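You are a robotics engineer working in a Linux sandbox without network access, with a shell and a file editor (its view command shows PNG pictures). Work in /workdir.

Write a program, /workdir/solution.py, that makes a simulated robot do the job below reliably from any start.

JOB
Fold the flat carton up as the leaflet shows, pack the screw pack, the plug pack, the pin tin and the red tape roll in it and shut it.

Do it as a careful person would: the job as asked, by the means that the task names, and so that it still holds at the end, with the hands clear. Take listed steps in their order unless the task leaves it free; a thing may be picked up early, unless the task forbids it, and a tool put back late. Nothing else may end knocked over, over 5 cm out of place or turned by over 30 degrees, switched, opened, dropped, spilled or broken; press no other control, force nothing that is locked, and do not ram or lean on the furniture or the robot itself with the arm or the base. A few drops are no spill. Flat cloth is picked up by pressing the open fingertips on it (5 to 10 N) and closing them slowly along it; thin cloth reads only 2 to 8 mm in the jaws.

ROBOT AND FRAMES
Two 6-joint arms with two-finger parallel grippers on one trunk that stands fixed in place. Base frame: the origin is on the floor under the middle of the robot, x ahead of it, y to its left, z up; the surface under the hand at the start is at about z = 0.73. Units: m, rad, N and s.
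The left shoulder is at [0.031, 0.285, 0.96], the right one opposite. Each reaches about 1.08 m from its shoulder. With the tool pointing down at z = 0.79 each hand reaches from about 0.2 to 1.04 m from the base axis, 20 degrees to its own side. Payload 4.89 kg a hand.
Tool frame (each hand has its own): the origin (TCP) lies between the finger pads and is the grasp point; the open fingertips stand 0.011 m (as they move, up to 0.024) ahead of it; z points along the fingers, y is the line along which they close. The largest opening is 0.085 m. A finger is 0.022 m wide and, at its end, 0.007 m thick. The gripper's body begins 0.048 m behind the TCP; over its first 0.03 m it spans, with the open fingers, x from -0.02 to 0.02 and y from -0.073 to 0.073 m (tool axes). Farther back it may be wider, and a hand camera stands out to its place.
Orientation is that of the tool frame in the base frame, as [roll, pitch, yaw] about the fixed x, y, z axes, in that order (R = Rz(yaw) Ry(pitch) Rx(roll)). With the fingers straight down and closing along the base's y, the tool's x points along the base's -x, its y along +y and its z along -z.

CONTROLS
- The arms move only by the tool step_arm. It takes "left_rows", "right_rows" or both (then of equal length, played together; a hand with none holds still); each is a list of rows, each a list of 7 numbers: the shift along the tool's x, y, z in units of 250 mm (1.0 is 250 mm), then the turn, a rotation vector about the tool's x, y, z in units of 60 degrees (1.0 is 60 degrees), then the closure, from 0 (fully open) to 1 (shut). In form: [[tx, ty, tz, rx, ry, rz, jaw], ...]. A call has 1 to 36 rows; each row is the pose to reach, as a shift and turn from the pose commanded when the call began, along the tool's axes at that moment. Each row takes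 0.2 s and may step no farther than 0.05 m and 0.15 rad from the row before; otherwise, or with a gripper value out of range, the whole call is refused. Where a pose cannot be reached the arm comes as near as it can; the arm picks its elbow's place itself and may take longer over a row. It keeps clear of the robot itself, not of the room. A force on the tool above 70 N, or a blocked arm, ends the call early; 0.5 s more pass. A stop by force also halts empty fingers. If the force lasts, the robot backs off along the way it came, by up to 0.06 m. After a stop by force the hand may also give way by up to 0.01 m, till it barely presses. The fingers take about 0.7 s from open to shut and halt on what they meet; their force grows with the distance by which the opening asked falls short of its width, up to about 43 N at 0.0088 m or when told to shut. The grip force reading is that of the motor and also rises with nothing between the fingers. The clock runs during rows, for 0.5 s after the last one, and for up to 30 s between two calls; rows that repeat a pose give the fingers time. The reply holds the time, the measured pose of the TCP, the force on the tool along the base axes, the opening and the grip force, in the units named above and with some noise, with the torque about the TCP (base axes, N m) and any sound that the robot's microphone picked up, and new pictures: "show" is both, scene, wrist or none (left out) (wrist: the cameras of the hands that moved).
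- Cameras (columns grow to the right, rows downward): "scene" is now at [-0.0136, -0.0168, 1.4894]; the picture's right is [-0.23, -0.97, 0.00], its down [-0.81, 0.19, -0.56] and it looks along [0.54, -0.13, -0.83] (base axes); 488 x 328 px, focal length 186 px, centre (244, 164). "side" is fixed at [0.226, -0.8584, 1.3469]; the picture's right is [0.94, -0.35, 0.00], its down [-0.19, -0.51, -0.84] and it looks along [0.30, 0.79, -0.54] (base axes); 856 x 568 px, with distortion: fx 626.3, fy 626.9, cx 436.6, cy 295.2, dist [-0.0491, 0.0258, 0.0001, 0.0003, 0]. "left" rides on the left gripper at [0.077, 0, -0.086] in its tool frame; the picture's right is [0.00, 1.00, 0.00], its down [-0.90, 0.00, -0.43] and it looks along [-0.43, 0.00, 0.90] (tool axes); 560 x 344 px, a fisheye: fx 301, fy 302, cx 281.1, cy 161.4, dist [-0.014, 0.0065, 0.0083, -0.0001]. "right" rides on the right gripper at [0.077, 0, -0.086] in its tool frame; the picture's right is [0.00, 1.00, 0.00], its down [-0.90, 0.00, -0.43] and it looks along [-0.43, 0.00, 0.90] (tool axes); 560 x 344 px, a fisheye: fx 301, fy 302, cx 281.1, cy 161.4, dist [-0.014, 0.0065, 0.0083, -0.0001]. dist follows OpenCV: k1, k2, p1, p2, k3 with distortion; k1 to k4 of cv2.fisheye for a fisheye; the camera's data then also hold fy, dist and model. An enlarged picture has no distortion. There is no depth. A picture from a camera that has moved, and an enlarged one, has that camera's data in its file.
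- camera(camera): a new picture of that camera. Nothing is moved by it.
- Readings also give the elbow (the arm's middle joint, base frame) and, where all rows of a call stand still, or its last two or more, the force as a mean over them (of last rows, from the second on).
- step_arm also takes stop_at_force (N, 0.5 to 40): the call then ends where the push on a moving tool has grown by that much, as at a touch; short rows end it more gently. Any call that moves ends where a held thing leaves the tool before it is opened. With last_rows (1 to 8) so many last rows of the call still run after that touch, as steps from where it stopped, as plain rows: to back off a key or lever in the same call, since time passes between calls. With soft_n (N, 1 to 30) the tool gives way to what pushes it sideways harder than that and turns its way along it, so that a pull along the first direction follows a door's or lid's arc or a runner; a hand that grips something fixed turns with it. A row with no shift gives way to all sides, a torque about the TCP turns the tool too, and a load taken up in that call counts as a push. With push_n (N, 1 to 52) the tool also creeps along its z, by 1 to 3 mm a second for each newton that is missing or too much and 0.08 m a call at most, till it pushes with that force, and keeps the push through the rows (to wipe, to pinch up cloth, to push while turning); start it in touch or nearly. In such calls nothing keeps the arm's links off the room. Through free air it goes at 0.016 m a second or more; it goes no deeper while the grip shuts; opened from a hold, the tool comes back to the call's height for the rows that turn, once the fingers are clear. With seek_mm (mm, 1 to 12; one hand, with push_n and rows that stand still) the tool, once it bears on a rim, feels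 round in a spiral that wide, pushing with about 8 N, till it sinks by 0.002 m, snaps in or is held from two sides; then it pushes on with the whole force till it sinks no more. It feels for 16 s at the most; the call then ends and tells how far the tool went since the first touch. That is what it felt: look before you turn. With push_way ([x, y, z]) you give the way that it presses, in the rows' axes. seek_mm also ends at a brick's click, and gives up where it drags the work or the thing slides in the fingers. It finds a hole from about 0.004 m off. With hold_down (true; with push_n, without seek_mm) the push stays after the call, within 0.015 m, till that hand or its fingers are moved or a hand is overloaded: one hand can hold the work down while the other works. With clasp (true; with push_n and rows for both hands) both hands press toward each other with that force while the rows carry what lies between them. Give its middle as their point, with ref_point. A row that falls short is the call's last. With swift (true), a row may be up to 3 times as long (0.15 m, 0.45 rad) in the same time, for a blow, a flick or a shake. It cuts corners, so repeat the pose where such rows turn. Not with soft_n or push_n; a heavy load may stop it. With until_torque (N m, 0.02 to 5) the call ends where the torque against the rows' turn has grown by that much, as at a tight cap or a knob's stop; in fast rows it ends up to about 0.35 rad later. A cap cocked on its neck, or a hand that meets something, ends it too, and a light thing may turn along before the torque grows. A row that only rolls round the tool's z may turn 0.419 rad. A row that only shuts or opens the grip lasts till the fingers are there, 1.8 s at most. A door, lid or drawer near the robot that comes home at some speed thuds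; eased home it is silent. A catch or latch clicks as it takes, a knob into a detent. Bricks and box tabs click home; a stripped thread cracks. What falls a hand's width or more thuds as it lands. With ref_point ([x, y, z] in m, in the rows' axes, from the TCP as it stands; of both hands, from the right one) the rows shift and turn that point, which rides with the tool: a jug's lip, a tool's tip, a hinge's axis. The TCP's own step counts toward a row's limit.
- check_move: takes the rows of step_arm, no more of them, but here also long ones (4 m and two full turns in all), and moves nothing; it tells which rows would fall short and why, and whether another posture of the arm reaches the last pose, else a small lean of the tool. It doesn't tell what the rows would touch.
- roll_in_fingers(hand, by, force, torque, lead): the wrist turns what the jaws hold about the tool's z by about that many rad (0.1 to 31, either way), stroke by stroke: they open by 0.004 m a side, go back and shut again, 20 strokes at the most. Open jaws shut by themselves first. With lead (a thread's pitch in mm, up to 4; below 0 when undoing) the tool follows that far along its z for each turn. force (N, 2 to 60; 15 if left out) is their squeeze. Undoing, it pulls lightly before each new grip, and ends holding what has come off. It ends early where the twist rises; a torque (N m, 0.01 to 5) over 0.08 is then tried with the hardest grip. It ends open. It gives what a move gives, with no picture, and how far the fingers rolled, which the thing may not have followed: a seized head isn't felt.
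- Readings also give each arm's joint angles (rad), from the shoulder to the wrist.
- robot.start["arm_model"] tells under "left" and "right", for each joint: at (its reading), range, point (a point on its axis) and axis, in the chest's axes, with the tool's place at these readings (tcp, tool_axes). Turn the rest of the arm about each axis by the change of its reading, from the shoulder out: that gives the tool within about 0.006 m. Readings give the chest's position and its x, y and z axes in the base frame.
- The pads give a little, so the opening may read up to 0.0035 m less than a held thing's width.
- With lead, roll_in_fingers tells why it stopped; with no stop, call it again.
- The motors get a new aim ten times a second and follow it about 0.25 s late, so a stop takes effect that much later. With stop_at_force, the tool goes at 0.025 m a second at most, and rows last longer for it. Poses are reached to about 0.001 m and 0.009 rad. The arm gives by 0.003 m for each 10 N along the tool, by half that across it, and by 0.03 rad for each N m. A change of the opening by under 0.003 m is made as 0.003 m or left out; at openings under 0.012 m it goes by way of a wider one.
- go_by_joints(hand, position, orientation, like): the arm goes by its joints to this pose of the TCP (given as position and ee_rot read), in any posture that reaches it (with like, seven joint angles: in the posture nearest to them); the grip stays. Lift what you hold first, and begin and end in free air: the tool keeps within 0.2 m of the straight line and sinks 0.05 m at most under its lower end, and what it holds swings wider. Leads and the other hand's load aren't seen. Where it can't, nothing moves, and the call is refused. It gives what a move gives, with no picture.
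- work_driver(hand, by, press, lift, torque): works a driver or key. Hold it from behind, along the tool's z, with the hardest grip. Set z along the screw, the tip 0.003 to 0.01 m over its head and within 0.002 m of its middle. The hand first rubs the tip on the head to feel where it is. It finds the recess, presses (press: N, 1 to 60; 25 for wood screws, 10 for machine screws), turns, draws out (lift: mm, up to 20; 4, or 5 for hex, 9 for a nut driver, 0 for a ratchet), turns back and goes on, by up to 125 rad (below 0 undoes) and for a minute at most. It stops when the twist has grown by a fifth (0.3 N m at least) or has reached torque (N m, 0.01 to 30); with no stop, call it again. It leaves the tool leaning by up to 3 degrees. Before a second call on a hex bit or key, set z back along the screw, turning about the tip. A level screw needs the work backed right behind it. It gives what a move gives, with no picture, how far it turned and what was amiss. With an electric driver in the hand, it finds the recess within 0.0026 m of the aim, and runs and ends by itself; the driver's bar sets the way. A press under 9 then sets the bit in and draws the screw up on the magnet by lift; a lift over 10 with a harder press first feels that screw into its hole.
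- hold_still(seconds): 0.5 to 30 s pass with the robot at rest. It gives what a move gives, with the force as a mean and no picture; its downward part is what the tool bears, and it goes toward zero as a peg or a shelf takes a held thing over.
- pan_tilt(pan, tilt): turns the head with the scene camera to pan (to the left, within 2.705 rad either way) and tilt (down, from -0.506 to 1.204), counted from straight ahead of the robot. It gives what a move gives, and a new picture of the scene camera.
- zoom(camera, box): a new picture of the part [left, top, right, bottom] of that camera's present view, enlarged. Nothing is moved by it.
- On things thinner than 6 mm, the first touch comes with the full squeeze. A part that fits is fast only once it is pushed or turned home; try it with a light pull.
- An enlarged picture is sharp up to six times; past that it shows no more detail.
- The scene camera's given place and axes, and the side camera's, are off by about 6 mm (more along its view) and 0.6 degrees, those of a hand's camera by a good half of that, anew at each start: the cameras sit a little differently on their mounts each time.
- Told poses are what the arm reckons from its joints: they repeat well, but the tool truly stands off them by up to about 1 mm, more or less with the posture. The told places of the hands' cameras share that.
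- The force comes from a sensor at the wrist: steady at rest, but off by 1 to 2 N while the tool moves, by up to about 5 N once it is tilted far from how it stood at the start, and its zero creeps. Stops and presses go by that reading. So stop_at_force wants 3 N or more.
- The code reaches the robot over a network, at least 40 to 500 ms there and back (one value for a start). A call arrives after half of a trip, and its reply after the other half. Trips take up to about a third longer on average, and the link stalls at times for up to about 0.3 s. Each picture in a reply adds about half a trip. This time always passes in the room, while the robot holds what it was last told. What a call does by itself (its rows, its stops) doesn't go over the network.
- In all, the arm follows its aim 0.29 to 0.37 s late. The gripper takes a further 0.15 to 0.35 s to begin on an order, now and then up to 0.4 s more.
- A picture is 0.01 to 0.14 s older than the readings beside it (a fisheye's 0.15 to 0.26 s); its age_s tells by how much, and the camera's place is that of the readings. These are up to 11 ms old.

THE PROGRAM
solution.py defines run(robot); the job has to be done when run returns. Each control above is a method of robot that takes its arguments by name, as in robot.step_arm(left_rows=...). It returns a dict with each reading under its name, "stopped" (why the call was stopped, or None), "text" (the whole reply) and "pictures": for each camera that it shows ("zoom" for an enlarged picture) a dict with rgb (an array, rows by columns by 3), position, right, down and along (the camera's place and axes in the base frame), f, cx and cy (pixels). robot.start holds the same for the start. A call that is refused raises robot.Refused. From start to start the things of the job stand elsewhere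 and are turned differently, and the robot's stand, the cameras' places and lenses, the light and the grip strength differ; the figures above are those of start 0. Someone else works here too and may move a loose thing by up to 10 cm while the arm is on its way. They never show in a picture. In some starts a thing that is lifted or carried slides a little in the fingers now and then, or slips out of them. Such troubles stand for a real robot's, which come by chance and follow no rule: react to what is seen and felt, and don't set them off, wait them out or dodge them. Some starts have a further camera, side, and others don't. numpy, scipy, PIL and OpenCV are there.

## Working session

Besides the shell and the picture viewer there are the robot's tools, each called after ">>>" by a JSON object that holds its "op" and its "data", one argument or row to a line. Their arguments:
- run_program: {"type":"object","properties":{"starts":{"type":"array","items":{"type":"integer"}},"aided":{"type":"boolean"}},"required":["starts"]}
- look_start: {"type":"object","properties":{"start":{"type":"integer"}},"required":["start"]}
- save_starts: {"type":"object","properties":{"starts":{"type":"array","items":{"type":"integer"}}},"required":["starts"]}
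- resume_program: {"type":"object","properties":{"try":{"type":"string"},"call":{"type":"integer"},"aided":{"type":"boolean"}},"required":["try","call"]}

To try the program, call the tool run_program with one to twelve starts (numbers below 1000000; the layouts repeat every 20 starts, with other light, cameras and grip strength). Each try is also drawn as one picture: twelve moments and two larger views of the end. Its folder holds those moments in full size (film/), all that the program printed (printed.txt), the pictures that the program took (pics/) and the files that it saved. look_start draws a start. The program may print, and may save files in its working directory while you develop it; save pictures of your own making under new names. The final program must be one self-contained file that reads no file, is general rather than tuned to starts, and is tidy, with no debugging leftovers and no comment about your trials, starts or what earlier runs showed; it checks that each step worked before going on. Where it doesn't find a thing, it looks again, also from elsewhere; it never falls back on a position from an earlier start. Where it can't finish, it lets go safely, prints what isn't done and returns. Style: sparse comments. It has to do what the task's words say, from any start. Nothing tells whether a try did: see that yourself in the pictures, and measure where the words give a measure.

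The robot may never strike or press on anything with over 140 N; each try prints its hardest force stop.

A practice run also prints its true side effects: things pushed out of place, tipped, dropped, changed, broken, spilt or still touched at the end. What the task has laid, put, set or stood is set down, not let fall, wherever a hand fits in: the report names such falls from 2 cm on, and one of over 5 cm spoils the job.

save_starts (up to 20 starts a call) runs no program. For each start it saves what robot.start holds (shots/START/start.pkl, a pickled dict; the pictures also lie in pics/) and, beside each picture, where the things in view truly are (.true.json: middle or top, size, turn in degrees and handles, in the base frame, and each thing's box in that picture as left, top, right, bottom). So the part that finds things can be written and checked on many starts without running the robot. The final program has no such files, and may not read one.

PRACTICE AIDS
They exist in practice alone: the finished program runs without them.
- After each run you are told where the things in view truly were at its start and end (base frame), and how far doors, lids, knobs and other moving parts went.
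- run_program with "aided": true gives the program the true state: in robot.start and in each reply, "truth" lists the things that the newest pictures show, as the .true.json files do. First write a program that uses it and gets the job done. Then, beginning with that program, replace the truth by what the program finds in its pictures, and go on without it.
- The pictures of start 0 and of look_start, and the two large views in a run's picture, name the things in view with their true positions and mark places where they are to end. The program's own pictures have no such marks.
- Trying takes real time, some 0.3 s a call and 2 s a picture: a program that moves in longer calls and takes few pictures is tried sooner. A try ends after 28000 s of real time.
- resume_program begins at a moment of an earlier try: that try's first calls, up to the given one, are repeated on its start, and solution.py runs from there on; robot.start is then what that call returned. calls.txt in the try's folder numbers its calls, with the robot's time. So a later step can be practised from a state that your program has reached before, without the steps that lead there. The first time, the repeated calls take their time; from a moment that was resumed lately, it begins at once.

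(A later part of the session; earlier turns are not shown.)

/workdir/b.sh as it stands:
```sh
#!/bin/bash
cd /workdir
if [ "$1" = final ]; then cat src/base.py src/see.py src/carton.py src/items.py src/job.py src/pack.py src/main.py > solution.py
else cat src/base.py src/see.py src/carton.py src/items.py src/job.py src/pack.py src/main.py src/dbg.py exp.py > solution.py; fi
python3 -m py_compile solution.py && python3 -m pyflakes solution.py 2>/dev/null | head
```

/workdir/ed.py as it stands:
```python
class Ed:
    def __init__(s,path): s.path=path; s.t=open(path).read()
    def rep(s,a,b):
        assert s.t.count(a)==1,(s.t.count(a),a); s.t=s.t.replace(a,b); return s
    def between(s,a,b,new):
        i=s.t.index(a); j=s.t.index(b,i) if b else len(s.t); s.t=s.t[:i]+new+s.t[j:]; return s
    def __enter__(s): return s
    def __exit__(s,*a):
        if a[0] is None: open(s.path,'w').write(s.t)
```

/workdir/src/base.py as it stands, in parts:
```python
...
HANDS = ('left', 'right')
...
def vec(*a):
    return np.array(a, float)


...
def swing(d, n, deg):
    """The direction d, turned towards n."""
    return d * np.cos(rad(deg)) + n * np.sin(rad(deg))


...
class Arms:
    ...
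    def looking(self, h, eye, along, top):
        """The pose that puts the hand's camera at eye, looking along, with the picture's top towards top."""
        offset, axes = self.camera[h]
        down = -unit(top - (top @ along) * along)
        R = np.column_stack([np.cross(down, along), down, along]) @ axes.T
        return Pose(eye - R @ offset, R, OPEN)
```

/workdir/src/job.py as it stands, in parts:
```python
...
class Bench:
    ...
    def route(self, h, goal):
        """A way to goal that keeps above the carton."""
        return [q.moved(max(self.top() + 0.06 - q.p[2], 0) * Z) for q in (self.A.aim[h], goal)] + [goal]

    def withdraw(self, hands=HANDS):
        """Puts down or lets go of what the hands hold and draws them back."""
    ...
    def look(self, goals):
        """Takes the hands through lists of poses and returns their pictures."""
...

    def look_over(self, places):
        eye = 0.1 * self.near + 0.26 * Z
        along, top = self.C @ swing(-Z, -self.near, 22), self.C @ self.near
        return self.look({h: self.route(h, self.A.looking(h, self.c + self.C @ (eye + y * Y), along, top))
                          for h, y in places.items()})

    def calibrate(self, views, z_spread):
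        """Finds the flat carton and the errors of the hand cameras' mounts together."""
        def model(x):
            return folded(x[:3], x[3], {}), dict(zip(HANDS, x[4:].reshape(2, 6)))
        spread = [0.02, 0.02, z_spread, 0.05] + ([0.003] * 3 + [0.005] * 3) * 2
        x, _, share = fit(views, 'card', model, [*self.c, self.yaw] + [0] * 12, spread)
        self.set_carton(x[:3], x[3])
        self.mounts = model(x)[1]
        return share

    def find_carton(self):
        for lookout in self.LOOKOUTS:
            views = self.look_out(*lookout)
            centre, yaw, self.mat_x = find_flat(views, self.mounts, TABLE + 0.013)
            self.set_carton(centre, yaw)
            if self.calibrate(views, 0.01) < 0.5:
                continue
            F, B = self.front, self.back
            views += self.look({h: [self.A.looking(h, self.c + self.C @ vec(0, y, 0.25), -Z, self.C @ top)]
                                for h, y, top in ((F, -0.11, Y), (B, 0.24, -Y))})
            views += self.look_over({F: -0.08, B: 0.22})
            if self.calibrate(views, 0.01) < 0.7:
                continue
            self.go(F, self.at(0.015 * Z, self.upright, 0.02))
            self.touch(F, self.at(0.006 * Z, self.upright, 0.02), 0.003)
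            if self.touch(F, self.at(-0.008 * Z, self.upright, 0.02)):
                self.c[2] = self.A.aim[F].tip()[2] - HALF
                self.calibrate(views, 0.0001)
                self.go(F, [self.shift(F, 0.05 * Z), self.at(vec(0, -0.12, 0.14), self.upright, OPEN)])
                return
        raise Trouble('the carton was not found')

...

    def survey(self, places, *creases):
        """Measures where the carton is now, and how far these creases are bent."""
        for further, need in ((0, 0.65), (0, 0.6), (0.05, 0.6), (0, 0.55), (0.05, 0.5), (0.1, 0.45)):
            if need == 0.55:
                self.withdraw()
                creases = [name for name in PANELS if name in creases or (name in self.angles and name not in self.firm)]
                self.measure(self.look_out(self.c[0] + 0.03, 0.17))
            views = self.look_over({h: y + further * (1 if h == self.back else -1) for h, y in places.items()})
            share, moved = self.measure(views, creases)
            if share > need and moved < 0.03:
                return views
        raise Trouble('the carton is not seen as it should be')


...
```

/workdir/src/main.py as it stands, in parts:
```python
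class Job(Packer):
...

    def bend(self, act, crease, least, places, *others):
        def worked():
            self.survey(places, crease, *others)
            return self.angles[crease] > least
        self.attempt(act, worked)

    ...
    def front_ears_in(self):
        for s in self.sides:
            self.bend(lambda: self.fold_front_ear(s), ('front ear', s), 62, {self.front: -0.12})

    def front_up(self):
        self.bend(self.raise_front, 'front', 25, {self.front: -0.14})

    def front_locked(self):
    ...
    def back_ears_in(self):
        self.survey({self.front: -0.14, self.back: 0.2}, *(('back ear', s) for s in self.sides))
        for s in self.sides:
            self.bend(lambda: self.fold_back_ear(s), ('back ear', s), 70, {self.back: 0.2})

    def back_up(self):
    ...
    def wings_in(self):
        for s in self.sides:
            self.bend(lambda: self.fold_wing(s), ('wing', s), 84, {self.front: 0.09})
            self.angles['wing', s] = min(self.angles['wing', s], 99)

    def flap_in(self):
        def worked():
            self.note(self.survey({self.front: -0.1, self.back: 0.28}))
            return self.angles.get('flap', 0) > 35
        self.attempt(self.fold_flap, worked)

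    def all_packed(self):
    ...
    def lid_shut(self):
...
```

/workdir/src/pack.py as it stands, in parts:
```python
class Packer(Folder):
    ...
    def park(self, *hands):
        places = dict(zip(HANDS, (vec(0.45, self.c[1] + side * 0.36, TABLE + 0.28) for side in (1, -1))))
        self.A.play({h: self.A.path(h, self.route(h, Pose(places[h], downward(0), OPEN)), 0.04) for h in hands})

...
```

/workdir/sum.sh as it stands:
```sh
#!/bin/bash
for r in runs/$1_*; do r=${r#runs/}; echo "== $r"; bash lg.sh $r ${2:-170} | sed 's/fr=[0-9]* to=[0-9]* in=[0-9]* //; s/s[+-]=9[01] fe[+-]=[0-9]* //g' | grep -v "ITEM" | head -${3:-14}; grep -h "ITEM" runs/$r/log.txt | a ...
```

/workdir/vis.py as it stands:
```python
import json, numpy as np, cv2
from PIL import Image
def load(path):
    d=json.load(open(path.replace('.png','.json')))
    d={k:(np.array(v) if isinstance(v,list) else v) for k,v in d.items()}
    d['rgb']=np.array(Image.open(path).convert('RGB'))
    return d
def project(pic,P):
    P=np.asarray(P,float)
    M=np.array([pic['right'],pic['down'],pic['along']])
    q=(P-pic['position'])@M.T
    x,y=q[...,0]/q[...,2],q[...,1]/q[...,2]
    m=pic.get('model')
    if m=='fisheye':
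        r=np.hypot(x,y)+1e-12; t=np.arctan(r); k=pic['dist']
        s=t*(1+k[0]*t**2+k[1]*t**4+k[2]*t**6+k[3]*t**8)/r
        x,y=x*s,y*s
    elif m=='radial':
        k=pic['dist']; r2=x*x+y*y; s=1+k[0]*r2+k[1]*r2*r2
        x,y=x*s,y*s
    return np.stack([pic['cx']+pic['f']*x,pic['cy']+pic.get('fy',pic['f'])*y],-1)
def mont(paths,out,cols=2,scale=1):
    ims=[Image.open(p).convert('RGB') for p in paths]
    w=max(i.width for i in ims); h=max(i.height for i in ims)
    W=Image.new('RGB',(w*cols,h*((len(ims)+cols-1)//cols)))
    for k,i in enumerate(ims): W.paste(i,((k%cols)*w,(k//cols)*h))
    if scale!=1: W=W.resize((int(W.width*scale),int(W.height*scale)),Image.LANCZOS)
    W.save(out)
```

```bash
cd /workdir; for r in runs/051_*; do echo == $r; n=$(grep -n "let_go_front:[0-9]*<raise_back" $r/log.txt | head -1 | cut -d: -f1); sed -n "$((n-8)),$((n+22))p" $r/log.txt | grep -E "SURVEY|take_lid|raise_back" | grep -E "SURVEY|gap=[0-4]\." | sed 's/stops so far.*//; s/fr=[0-9]* to=[0-9]* in=[0-9]* //; s/s[+-]=9[01] fe[+-]=[0-9]* //g; s/be[+-]=[0-9]* //g; s/<[a-z_]*:[0-9]*//' | cut -c1-150; done
```

```text
== runs/051_start11
#136 t=358 take_lid:867 | B tip=[0.1, 206.5, 126.5] F=[1, -1, 1] gap=2.7
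#137 t=360 raise_back:874 | B tip=[-0.2, 80.1, 179.7] F=[1, -2, 1] gap=3.2
#139 t=368 raise_back:876 | B tip=[0.1, 208.4, 123.5] F=[0, 1, 0] gap=2.7
#141 t=373 grip:538 | B tip=[0.1, 209.4, 124.1] F=[1, -1, -1] gap=2.7
   SURVEY moved=(1.3,0.6,-0.2) share=0.97 ba=40 li=4 || true-est=(0.3,-0.4,0.0) ba=40 li=5 be-=94
   SURVEY moved=(-0.1,-0.6,-0.1) share=0.90 w+=99 ba=38 li=6 || true-est=(0.5,0.1,0.1) ba=40 li=6 w+=100 be-=94
   SURVEY moved=(0.5,-0.2,0.1) share=0.97 w-=120 w+=100 ba=38 li=6 || true-est=(-0.1,0.3,0.0) ba=39 li=6 w+=100 w-=99
== runs/051_start19
#139 t=384 take_lid:867 | B tip=[-0.3, 207.6, 126.4] F=[1, -2, 0] gap=3.6
#140 t=386 raise_back:874 | B tip=[0.1, 80.7, 180.4] F=[1, -4, -1] gap=3.1
#142 t=395 raise_back:876 | B tip=[-0.0, 209.5, 124.3] F=[1, 1, -1] gap=3.1
#144 t=399 grip:538 | B tip=[-0.1, 209.8, 124.0] F=[1, 0, -2] gap=2.8
   SURVEY moved=(0.9,-1.4,0.2) share=0.97 ba=37 li=4 || true-est=(-0.9,0.5,-0.0) ba=37 li=8 be-=93
   SURVEY moved=(-0.2,-1.3,-0.1) share=0.91 w+=99 ba=36 li=9 || true-est=(-1.7,1.7,0.1) ba=37 li=8 w+=99 be-=93
   SURVEY moved=(0.5,0.7,0.1) share=0.99 w-=93 w+=99 ba=36 li=9 || true-est=(-1.2,1.1,0.0) ba=37 li=8 w+=99 w-=99
== runs/051_start3
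#137 t=371 take_lid:867 | B tip=[-0.1, 207.7, 126.2] F=[-1, 0, -3] gap=3.5
#138 t=374 raise_back:874 | B tip=[0.1, 80.8, 179.8] F=[1, -3, -1] gap=3.1
#140 t=382 raise_back:876 | B tip=[-0.0, 209.8, 124.2] F=[-2, 3, -3] gap=2.7
#142 t=386 grip:538 | B tip=[-0.0, 210.1, 123.9] F=[-2, 2, -4] gap=2.7
   SURVEY moved=(0.1,-1.3,-0.1) share=0.94 ba=37 li=4 || true-est=(-1.1,0.4,0.2) ba=36 li=10 s+=92 fe+=90 be-=94
   SURVEY moved=(0.8,-1.0,0.1) share=0.83 w-=97 ba=36 li=7 || true-est=(-0.9,0.3,0.0) ba=35 li=10 s+=92 fe+=90 w-=99
   SURVEY moved=(-0.7,0.4,-0.1) share=0.96 w+=126 w-=100 ba=35 li=10 || true-est=(-1.2,-0.1,0.1) ba=36 li=10 s+=92 fe+=90 w+=98 w-=99
== runs/051_start5
#138 t=338 take_lid:867 | B tip=[-0.1, 207.5, 127.2] F=[-1, -2, 0] gap=3.6
#139 t=340 raise_back:874 | B tip=[-0.0, 80.4, 180.6] F=[0, -3, -1] gap=3.6
#141 t=348 raise_back:876 | B tip=[-0.6, 209.6, 124.2] F=[-2, -1, -2] gap=2.9
#143 t=351 grip:538 | B tip=[-0.5, 209.8, 124.0] F=[-1, 0, -1] gap=2.9
   SURVEY moved=(0.7,-2.5,0.1) share=0.96 ba=38 li=6 || true-est=(-0.5,0.4,0.3) ba=36 li=9 be-=94
   SURVEY moved=(1.8,-0.5,0.3) share=0.87 w-=69 ba=37 li=8 || true-est=(-0.4,0.9,0.0) tilt1 ba=36 li=9 w-=99
   SURVEY moved=(-0.2,-0.7,-0.0) share=0.86 w-=72 ba=36 li=9 || true-est=(-0.1,1.6,0.1) tilt1 ba=36 li=9 w-=101
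   SURVEY moved=(0.3,0.1,0.0) share=0.87 w-=63 ba=36 li=10 || true-est=(-0.4,1.5,0.0) tilt1 ba=36 li=9 w-=101
   SURVEY moved=(0.1,0.8,0.0) share=0.88 w-=60 ba=37 li=9 || true-est=(-0.5,0.7,-0.0) tilt1 ba=36 li=9 w-=101
== runs/051_start6
#138 t=350 take_lid:867 | B tip=[0.5, 206.2, 126.6] F=[0, -2, 1] gap=3.0
#139 t=352 raise_back:874 | B tip=[0.6, 79.3, 179.6] F=[1, -3, 1] gap=2.7
#141 t=360 raise_back:876 | B tip=[-0.1, 208.5, 123.9] F=[0, 0, 2] gap=2.7
#143 t=364 grip:538 | B tip=[0.0, 208.8, 123.9] F=[0, -1, 0] gap=2.7
   SURVEY moved=(-0.2,0.4,0.1) share=0.97 ba=40 li=4 || true-est=(0.3,0.7,0.3) ba=43 li=2 be-=94
   SURVEY moved=(0.6,-0.3,0.1) share=0.89 w-=99 ba=40 li=5 || true-est=(0.7,0.9,0.2) ba=42 li=2 w-=99
   SURVEY moved=(-1.2,0.2,-0.1) share=0.98 w+=123 w-=99 ba=40 li=5 || true-est=(0.9,0.8,0.3) ba=42 li=2 w+=100 w-=99
== runs/051_start8
#136 t=364 take_lid:867 | B tip=[-0.7, 207.4, 126.6] F=[1, -2, -2] gap=3.2 oF=[-1, 3, -3]
#137 t=366 raise_back:874 | B tip=[-1.1, 80.6, 179.9] F=[1, -2, 0] gap=3.2
#139 t=374 raise_back:876 | B tip=[-0.6, 209.3, 124.6] F=[0, 1, -3] gap=2.9
#141 t=378 grip:538 | B tip=[-0.6, 209.5, 124.4] F=[0, 1, -4] gap=2.9
   SURVEY moved=(0.3,-1.2,-0.2) share=0.95 ba=38 li=4 || true-est=(-0.2,1.5,-0.2) ba=38 li=8 s+=92 fe+=90 be-=94
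   SURVEY moved=(0.9,-0.2,0.3) share=0.93 w-=97 ba=37 li=7 || true-est=(-0.2,0.6,-0.5) ba=37 li=8 s+=92 fe+=90 w-=98
   SURVEY moved=(-0.2,-0.2,-0.0) share=0.98 w+=93 w-=98 ba=37 li=7 || true-est=(-0.9,1.9,-0.5) ba=38 li=8 s+=92 fe+=90 w+=98 w-=98
```

```bash
cd /workdir; cat t5.py t9.py; grep -B1 "w-=69\|w-=60 " runs/051_start5/log.txt | cut -c1-100; cat lib.py
```

```text
from lib import *
import sys
run=sys.argv[1]; M,pic=measured(run); ims=[]
for c in map(int,sys.argv[2:]):
    st=M[max(k for k in M if k<=c)][0]
    for v in views_of(run,'%03d'%pic[c],AIMS.get(c,{})):
        ims.append(overlay(v,folded(st['c'],st['yaw'],st['angles']),st['mounts'][v.hand])[20:500,60:740])
if len(ims)%2: ims.append(ims[0]*0)
cv2.imwrite('pics/m.png',np.vstack([np.hstack(ims[i:i+2]) for i in range(0,len(ims),2)])[:,:,::-1])
from lib import *
import sys
ims=[]
for a in sys.argv[1:]:
    run,c=a.split(':'); M,pic=measured(run); st=M[max(k for k in M if k<=int(c))][0]
    for v in views_of(run,'%03d'%pic[int(c)],AIMS.get(int(c),{})):
        vt=v.votes(v.draw(folded(st['c'],st['yaw'],st['angles']),st['mounts'][v.hand]))
        im=v.rgb*255*0.6; im[vt>0]+=(100,0,100); ims.append(np.uint8(im)[20:500,60:740])
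        print(np.round(v.hsv[60:75,300:500].reshape(-1,3).mean(0),2))
if len(ims)%2: ims.append(ims[0]*0)
cv2.imwrite('pics/m.png',cv2.resize(np.vstack([np.hstack(ims[i:i+2]) for i in range(0,len(ims),2)])[:,:,::-1],None,fx=.7,fy=.7))
#151 t=382 look:569<look_over:586 | F tip=[28.7, 90.1, 159.9] F=[0, -1, 0] gap=85.0
   SURVEY moved=(1.8,-0.5,0.3) share=0.87 w-=69 be+=84 be-=85 ba=37 li=8 || true-est=(-0.4,0.9,0.0) 
--
#166 t=457 look:569<look_over:586 | F tip=[28.9, 90.9, 159.4] F=[0, 0, 0] gap=85.0
   SURVEY moved=(0.1,0.8,0.0) share=0.88 w-=60 be+=84 be-=85 ba=37 li=9 || true-est=(-0.5,0.7,-0.0) 
import json, numpy as np, cv2, time
from vis import load, mont
from lay import truths
for _f in ('base','see','carton','items'): exec(open(f'/workdir/src/{_f}.py').read())
def true_pose(T):
    P={'flat carton':(0,0),'lid flap':(0,297),'inner wall':(0,-160),'lid':(0,204),'front wall':(0,-104),'back wall':(0,104.5),'wall top':(0,-132.5)}
    a=np.array([T[k]['centre'][:2] for k in P if k in T]); v=np.array([P[k][1] for k in P if k in T])/1000
    d=np.polyfit(v,a,1)[0]; yaw=np.arctan2(d[1],d[0])-np.pi/2
    return np.array(T['flat carton']['centre'][:2]), yaw
def overlay(view,solids,mount,col=(255,0,255)):
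    im=(view.rgb*255).astype(np.uint8).copy()
    e,s,at,n=view.outline(solids,mount)
    for p in at: cv2.circle(im,tuple(np.int32(p*16)),10,col,-1,cv2.LINE_AA,4)
    return im
import pickle, glob
def surveys(run):
    """[(call, state, views)]"""
    S=pickle.load(open(f'runs/{run}/states.pkl','rb')); out=[]
    nums=sorted({f.split('/')[-1][:3] for h in HANDS for f in glob.glob(f'runs/{run}/pics/*_{h}.png')})[4:]
    return S,nums
def views_of(run,n,aims={}): return [View(load(f'runs/{run}/pics/{n}_{h}.png'),h,aims=aims) for h in HANDS if glob.glob(f'runs/{run}/pics/{n}_{h}.png')]
_View=View
def View(pic,h,gap=0.085,aims={}):
    axes=np.column_stack([[0,1,0],unit(vec(-0.902,0,-0.4315)),unit(vec(-0.4315,0,0.902))])
    R=np.column_stack([pic['right'],pic['down'],pic['along']])@axes.T
    return _View(pic,h,{h:Pose(pic['position']-R@vec(.077,0,-.086),R,gap)}|{k:Pose(*a) for k,a in aims.items()},BRINK[0])
AIMS={}; BRINK=[np.inf]
def measured(run):
    """[(call, state, views)] for each measure() of a run"""
    S=pickle.load(open(f'runs/{run}/states.pkl','rb'))
    nums=sorted({int(f.split('/')[-1][:3]) for h in HANDS for f in glob.glob(f'runs/{run}/pics/*_{h}.png')})
    L=open(f'runs/{run}/log.txt').read().splitlines()
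    looks=[int(l.split()[0][1:]) for l in L if l.startswith('#') and ' look:' in l]
    pic=dict(zip(looks,nums[1:]))
    BRINK[0]=np.inf; BRINK[0]=find_flat(views_of(run,'%03d'%pic[1]),{h:np.zeros(6) for h in HANDS},0.743)[2]-0.14 if 1 in pic else S[min(S)][0]['mat_x']-0.14
    AIMS.update({c:S[c][1] for c in S})
    return {c:(S[c][0],'%03d'%pic[c]) for c in S if c in pic}, pic
```

```bash
cd /workdir; python3 t5.py 051_start5 151 166; cp pics/m.png pics/m1.png; python3 t9.py 051_start5:151 051_start5:166; python3 -c "
import cv2,numpy as np
a=cv2.imread('pics/m1.png'); b=cv2.imread('pics/m.png'); b=cv2.resize(b,(a.shape[1],a.shape[0])); cv2.imwrite('pics/m.png',np.vstack([a,b]))"
```

```text
[83.56  0.24  0.13]
[83.68  0.24  0.14]
```

View /workdir/pics/m.png

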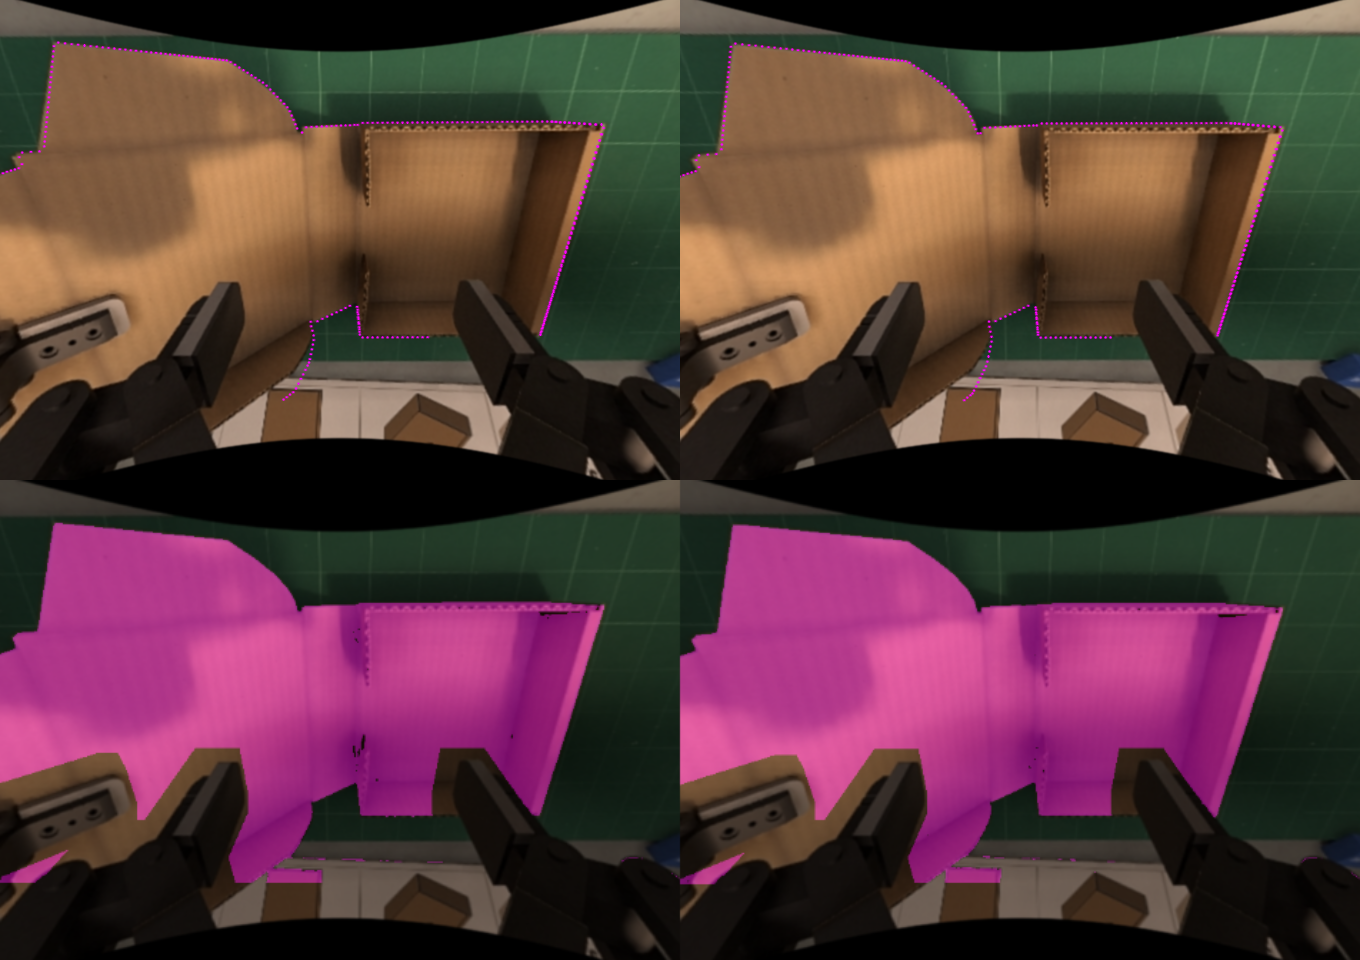

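```bash
cd /workdir; python3 - <<'E'
from ed import Ed
with Ed('src/job.py') as e:
    e.between("    def look_over(self, places):", "    def calibrate(", '''    def look_over(self, places, height=None):
        """Looks at the carton from the robot's side or, given a height, straight down on its middle line."""
        def pose(h, y):
            eye, along, top = 0.1 * self.near + vec(0, y, 0.26), swing(-Z, -self.near, 22), self.near
            if height:
                eye, along, top = vec(0, y, height), -Z, Y if h == self.front else -Y
            return self.A.looking(h, self.c + self.C @ eye, self.C @ along, self.C @ top)
        return self.look({h: self.route(h, pose(h, y)) for h, y in places.items()})

''')
    e.between("            views += self.look({h: [self.A.looking(h, self.c + self.C @ vec(0, y, 0.25)", "            if self.calibrate(views, 0.01) < 0.7", """            views += self.look_over({F: -0.11, B: 0.24}, 0.25) + self.look_over({F: -0.08, B: 0.22})
""")
    e.rep("def survey(self, places, *creases):", "def survey(self, places, *creases, height=None):")
    e.rep("""            views = self.look_over({h: y + further * (1 if h == self.back else -1) for h, y in places.items()})
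""","""            outward = {self.front: -further, self.back: further}
            views = self.look_over({h: y + outward[h] for h, y in places.items()}, height)
""")
with Ed('src/main.py') as e:
    e.rep("def bend(self, act, crease, least, places, *others):", "def bend(self, act, crease, least, places, *others, height=None):")
    e.rep("self.survey(places, crease, *others)", "self.survey(places, crease, *others, height=height)")
    e.rep("62, {self.front: -0.12})", "62, {self.front: -0.1}, height=0.28)")
    e.rep("84, {self.front: 0.09})", "84, {self.front: 0.09}, height=0.32)")
E
grep -n "SURVEY" runs/051_start5/log.txt | head -20 | cut -c1-60; grep -B1 SURVEY runs/051_start5/log.txt | grep "^#" | cut -d' ' -f1 | tr '\n' ' '
```

```text
12:   SURVEY moved=(0.4,-0.5,0.1) share=0.99  || true-est=(-
33:   SURVEY moved=(1.4,0.3,0.7) share=0.98 s-=94 fe-=-37 be
52:   SURVEY moved=(-2.0,-0.2,-0.6) share=0.99 s+=94 fe+=-38
60:   SURVEY moved=(0.6,0.3,0.5) share=0.98 fe-=84 s+=94 fe+
68:   SURVEY moved=(-2.0,1.1,-1.1) share=0.98 fe+=84 fe-=84 
74:   SURVEY moved=(0.3,0.2,-0.0) share=0.99 fe+=84 fe-=84 s
94:   SURVEY moved=(-0.3,1.1,0.1) share=0.98 fr=41 fe+=84 fe
119:   SURVEY moved=(-0.4,-0.8,-0.1) share=0.95 fr=90 fe+=85
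122:   SURVEY moved=(0.3,1.9,0.1) share=0.95 be-=-37 be+=-38
131:   SURVEY moved=(0.3,1.3,0.2) share=0.98 be-=84 be+=-38 
137:   SURVEY moved=(-0.6,0.1,-0.0) share=0.99 be+=84 be-=84
151:   SURVEY moved=(0.7,-2.5,0.1) share=0.96 be+=84 be-=85 
156:   SURVEY moved=(1.8,-0.5,0.3) share=0.87 w-=69 be+=84 b
161:   SURVEY moved=(-0.2,-0.7,-0.0) share=0.86 w-=72 be+=84
166:   SURVEY moved=(0.3,0.1,0.0) share=0.87 w-=63 be+=84 be
171:   SURVEY moved=(0.1,0.8,0.0) share=0.88 w-=60 be+=84 be
#11 #33 #53 #60 #67 #72 #91 #115 #117 #126 #132 #146 #151 #156 #161 #166 
```

```bash
cd /workdir; python3 res.py 051_start5 53 <<'E'
for s in J.sides:
    J.angles['front ear', s] = 85
    J.survey({F: -0.1}, ('front ear', s), height=0.28)
J.front_ears_in(); J.front_up(); J.front_locked(); J.back_ears_in(); J.back_up()
for s in J.sides:
    J.angles['wing', s] = 93
    J.survey({F: 0.09}, ('wing', s), height=0.32)
J.wings_in(); J.flap_in(); J.all_packed(); J.lid_shut(); J.withdraw(); J.park(*HANDS)
E
bash b.sh
```

```text
t 132 pic 71
['52 129.7 s step_arm\n', '53 132.0 s step_arm\n', '54 134.6 s step_arm\n']
```

>>> {"op": "resume_program", "data": {
  "try": "051_start5",
  "call": 53,
  "aided": true
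}}

```text
start 5: the program ran to its end; ended at 734 s after 208 calls; force stops 0; side effects: none; picture: runs/052_start5/film.png
truly, at the start (base frame, m): flat carton middle [0.599, 0.039, 0.743], turned 180.0 degrees; screw pack middle [0.776, 0.333, 0.751], turned 72.0 degrees; flat carton inside top [0.599, 0.037, 0.745], turned 180.0 degrees; plug pack middle [0.614, 0.364, 0.752], turned -36.0 degrees; pin tin middle [0.713, -0.332, 0.751], turned -106.0 degrees; red tape roll middle [0.581, -0.331, 0.751], turned 38.0 degrees; flat carton lid middle [0.598, -0.164, 0.743], turned to 0.0 degrees (shut 90.0, open 0.0); flat carton lid flap middle [0.598, -0.259, 0.743], turned to 0.0 degrees (shut 90.0, open 0.0); flat carton left lid wing middle [0.699, -0.168, 0.743], turned to 0.0 degrees (shut 90.0, open 0.0); flat carton inner wall middle [0.6, 0.2, 0.743], turned to 0.0 degrees (shut 90.0, open 0.0); flat carton wall top middle [0.6, 0.172, 0.743], turned to 0.0 degrees (shut 90.0, open 0.0); flat carton back wall middle [0.599, -0.065, 0.743], turned to -0.0 degrees (shut 90.0, open 0.0); flat carton right lid wing middle [0.497, -0.167, 0.743], turned to 0.0 degrees (shut 90.0, open 0.0); flat carton left back ear middle [0.71, -0.065, 0.743], turned to 0.0 degrees (shut 90.0, open 0.0); flat carton front wall middle [0.6, 0.143, 0.743], turned to -0.0 degrees (shut 90.0, open 0.0); flat carton right front ear middle [0.488, 0.145, 0.743], turned to -0.0 degrees (shut 90.0, open 0.0)
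truly, at the end (base frame, m): flat carton middle [0.602, 0.034, 0.743], turned 180.0 degrees; screw pack middle [0.644, 0.063, 0.755], turned -1.0 degrees; flat carton inside top [0.602, 0.032, 0.745], turned 180.0 degrees; plug pack middle [0.564, 0.0, 0.755], turned -90.0 degrees; pin tin middle [0.633, 0.002, 0.754], turned -15.0 degrees; red tape roll middle [0.573, 0.062, 0.754], turned 113.0 degrees; flat carton right front ear middle [0.545, 0.11, 0.768], turned to 89.6 degrees (shut 90.0, open 0.0); flat carton right back ear middle [0.544, -0.042, 0.768], turned to 89.5 degrees (shut 90.0, open 0.0); flat carton wall top middle [0.602, 0.11, 0.794], turned to 87.8 degrees (shut 90.0, open 0.0); flat carton front wall middle [0.602, 0.113, 0.769], turned to 89.4 degrees (shut 90.0, open 0.0); flat carton back wall middle [0.602, -0.047, 0.769], turned to 87.6 degrees (shut 90.0, open 0.0); flat carton inner wall middle [0.602, 0.106, 0.769], turned to 91.4 degrees (shut 90.0, open 0.0); flat carton lid flap middle [0.602, 0.101, 0.767], turned to 85.1 degrees (shut 90.0, open 0.0); flat carton left front ear middle [0.66, 0.109, 0.768], turned to 89.6 degrees (shut 90.0, open 0.0); flat carton left back ear middle [0.66, -0.043, 0.768], turned to 89.5 degrees (shut 90.0, open 0.0); flat carton board middle [0.609, -0.033, 0.736], turned -90.0 degrees
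truly, parts that move: flat carton lid turns from 90 (shut) to 0 (open) degrees: 0 at the start, -0.9 to 94.6 on the way, 94.6 at the end; flat carton lid flap turns from 90 (shut) to 0 (open) degrees: 0 at the start, -3.9 to 113.3 on the way, 85.1 at the end; flat carton left lid wing turns from 90 (shut) to 0 (open) degrees: 0 at the start, 0 to 166 on the way, 97.7 at the end; flat carton inner wall turns from 90 (shut) to 0 (open) degrees: 0 at the start, 0 to 107.7 on the way, 91.4 at the end; flat carton wall top turns from 90 (shut) to 0 (open) degrees: 0 at the start, 0 to 98.4 on the way, 87.8 at the end; flat carton back wall turns from 90 (shut) to 0 (open) degrees: -0 at the start, -1.1 to 90.6 on the way, 87.6 at the end; flat carton right lid wing turns from 90 (shut) to 0 (open) degrees: 0 at the start, 0 to 167.5 on the way, 98.7 at the end; flat carton left back ear turns from 90 (shut) to 0 (open) degrees: 0 at the start, -69.5 to 160.4 on the way, 89.5 at the end
```

```bash
cd /workdir; r=$(ls -d runs/052*); grep -E "SURVEY|CLEAR|out of reach|PRINT" $r/log.txt | sed 's/stops so far.*//; s/fr=[0-9]* to=[0-9]* in=[0-9]* //; s/s[+-]=9[0-9] //g; s/be[+-]=-\?[0-9]* //g; s/<[a-z_]*:[0-9]*//' | cut -c1-150
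```

```text
   SURVEY moved=(-0.4,-0.1,0.1) share=0.99 fe-=-38 fe+=-38 || true-est=(-0.2,0.2,-0.0) fe+=-39 fe-=-38 be-=-38
   SURVEY moved=(-0.1,0.1,-0.0) share=1.00 fe+=-38 fe-=-38 || true-est=(-0.1,0.2,-0.0) fe+=-39 fe-=-38 be-=-38
   SURVEY moved=(1.1,0.6,0.8) share=0.99 fe-=84 fe+=-38 s-=89 || true-est=(-0.1,0.6,0.2) fe+=-39 s-=87 fe-=80 be-=-38
   SURVEY moved=(-2.1,1.0,-1.1) share=0.99 fe+=84 fe-=84 s+=89 s-=89 || true-est=(0.9,0.6,0.2) s+=88 fe+=81 s-=87 fe-=80 be-=-38
   SURVEY moved=(0.9,0.2,0.0) share=0.99 fe+=84 fe-=84 s+=88 s-=88 || true-est=(-0.9,0.4,0.2) s+=88 fe+=81 s-=87 fe-=80 be-=-38
   SURVEY moved=(-0.5,1.0,0.2) share=0.99 fr=42 fe+=84 fe-=84 s+=86 s-=85 to=1 in=2 || true-est=(-0.4,0.3,-0.0) fr=42 s+=86 fe+=82 s-=84 fe-=89 be-=-3
   SURVEY moved=(-0.7,3.6,0.0) share=0.99 fr=90 fe+=85 fe-=85 s+=88 to=90 in=90 || true-est=(-0.7,0.8,-0.0) fe+=90 fe-=90 be-=-38
   SURVEY moved=(-0.3,0.4,0.1) share=0.98 || true-est=(-0.4,0.4,-0.1) fe+=90 fe-=90 be-=-38
#126 t=306 fold_ear:752 | B tip=[-58.9, 41.2, 8.7] F=[-1, 0, -1] gap=0.0 CLEAR=11
#128 t=315 fold_ear:755 | B tip=[-70.4, 117.8, 88.7] F=[0, 0, 0] gap=0.0 CLEAR=11
   SURVEY moved=(-0.1,0.8,0.1) share=0.99 || true-est=(-0.3,-0.4,-0.2) fe+=90 fe-=90 be-=94
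#132 t=328 fold_ear:752 | B tip=[58.8, 40.3, 9.6] F=[0, -1, 0] gap=0.0 CLEAR=12
#134 t=337 fold_ear:755 | B tip=[71.0, 116.8, 89.6] F=[-1, 0, 0] gap=0.0 CLEAR=12
   SURVEY moved=(-0.1,0.0,-0.1) share=0.98 || true-est=(-0.3,-0.4,-0.1) fe+=90 fe-=90 be-=94
   SURVEY moved=(0.7,-2.9,0.1) share=0.97 ba=38 li=6 || true-est=(-1.0,1.4,-0.2) ba=36 li=9 fe+=90 fe-=90 be-=94
   SURVEY moved=(-0.1,-0.0,0.1) share=0.93 w-=1 ba=37 li=8 || true-est=(-0.9,1.5,-0.3) ba=36 li=9 fe+=90 fe-=90 be-=94
   SURVEY moved=(-0.1,-0.1,0.1) share=0.94 w+=1 w-=-0 ba=37 li=8 || true-est=(-0.8,1.5,-0.4) ba=36 li=9 fe+=90 fe-=90 be-=94
   SURVEY moved=(0.8,0.0,0.1) share=0.94 w-=99 w+=0 ba=37 li=8 || true-est=(-0.6,0.5,-0.5) ba=36 li=9 fe+=90 fe-=90 w-=98
   SURVEY moved=(-1.0,-0.2,-0.1) share=0.99 w+=100 w-=99 ba=37 li=8 || true-est=(-0.6,0.7,-0.3) ba=36 li=9 fe+=90 w+=99 fe-=90 w-=98
#168 t=452 fold_flap:919 | B tip=[0.3, 258.3, 77.6] F=[0, -3, -2] gap=3.1 CLEAR=7
#169 t=455 fold_flap:920 | B tip=[0.1, 235.0, 128.1] F=[-1, 0, 0] gap=2.9 CLEAR=16
   SURVEY moved=(-0.2,0.4,-0.3) share=0.94 w+=99 w-=101 ba=32 li=6 fl=55 || true-est=(-0.5,0.3,-0.0) ba=36 li=12 fl=53 fe+=90 w+=99 fe-=90 w-=98
   SURVEY moved=(0.1,-0.4,-0.1) share=0.97 w+=100 w-=101 ba=32 li=7 fl=55 || true-est=(-0.5,0.7,0.0) ba=28 li=12 fl=53 fe+=90 w+=99 fe-=90 w-=98
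   SURVEY moved=(-0.3,-0.2,-0.0) share=0.98 w+=100 w-=101 ba=32 li=7 fl=55 || true-est=(-0.2,1.0,0.1) ba=28 li=11 fl=53 fe+=90 w+=99 fe-=90 w-=98
   SURVEY moved=(-0.9,1.5,0.0) share=0.99 w+=101 w-=101 ba=32 li=7 fl=55 || true-est=(0.7,-0.5,0.1) ba=28 li=11 fl=53 fe+=90 w+=99 fe-=90 w-=98
   SURVEY moved=(-0.0,0.0,-0.0) share=0.98 w+=101 w-=101 ba=32 li=8 fl=55 || true-est=(0.8,-0.5,0.1) ba=28 li=11 fl=53 fe+=90 w+=99 fe-=90 w-=98
   SURVEY moved=(1.0,-0.8,0.1) share=0.94 w+=101 w-=100 ba=29 li=10 fl=55 || true-est=(-0.3,0.3,-0.0) ba=28 li=11 fl=53 fe+=90 w+=99 fe-=90 w-=98
   SURVEY moved=(-1.0,1.1,-0.0) share=0.96 li=90 ba=89 w+=101 w-=100 fl=88 || true-est=(0.8,-0.9,-0.0) ba=88 li=95 fl=85 fe+=90 w+=99 fe-=90 w-=98
```

```bash
cd /workdir; echo "" > exp.py; bash b.sh
```

```text
(no output)
```

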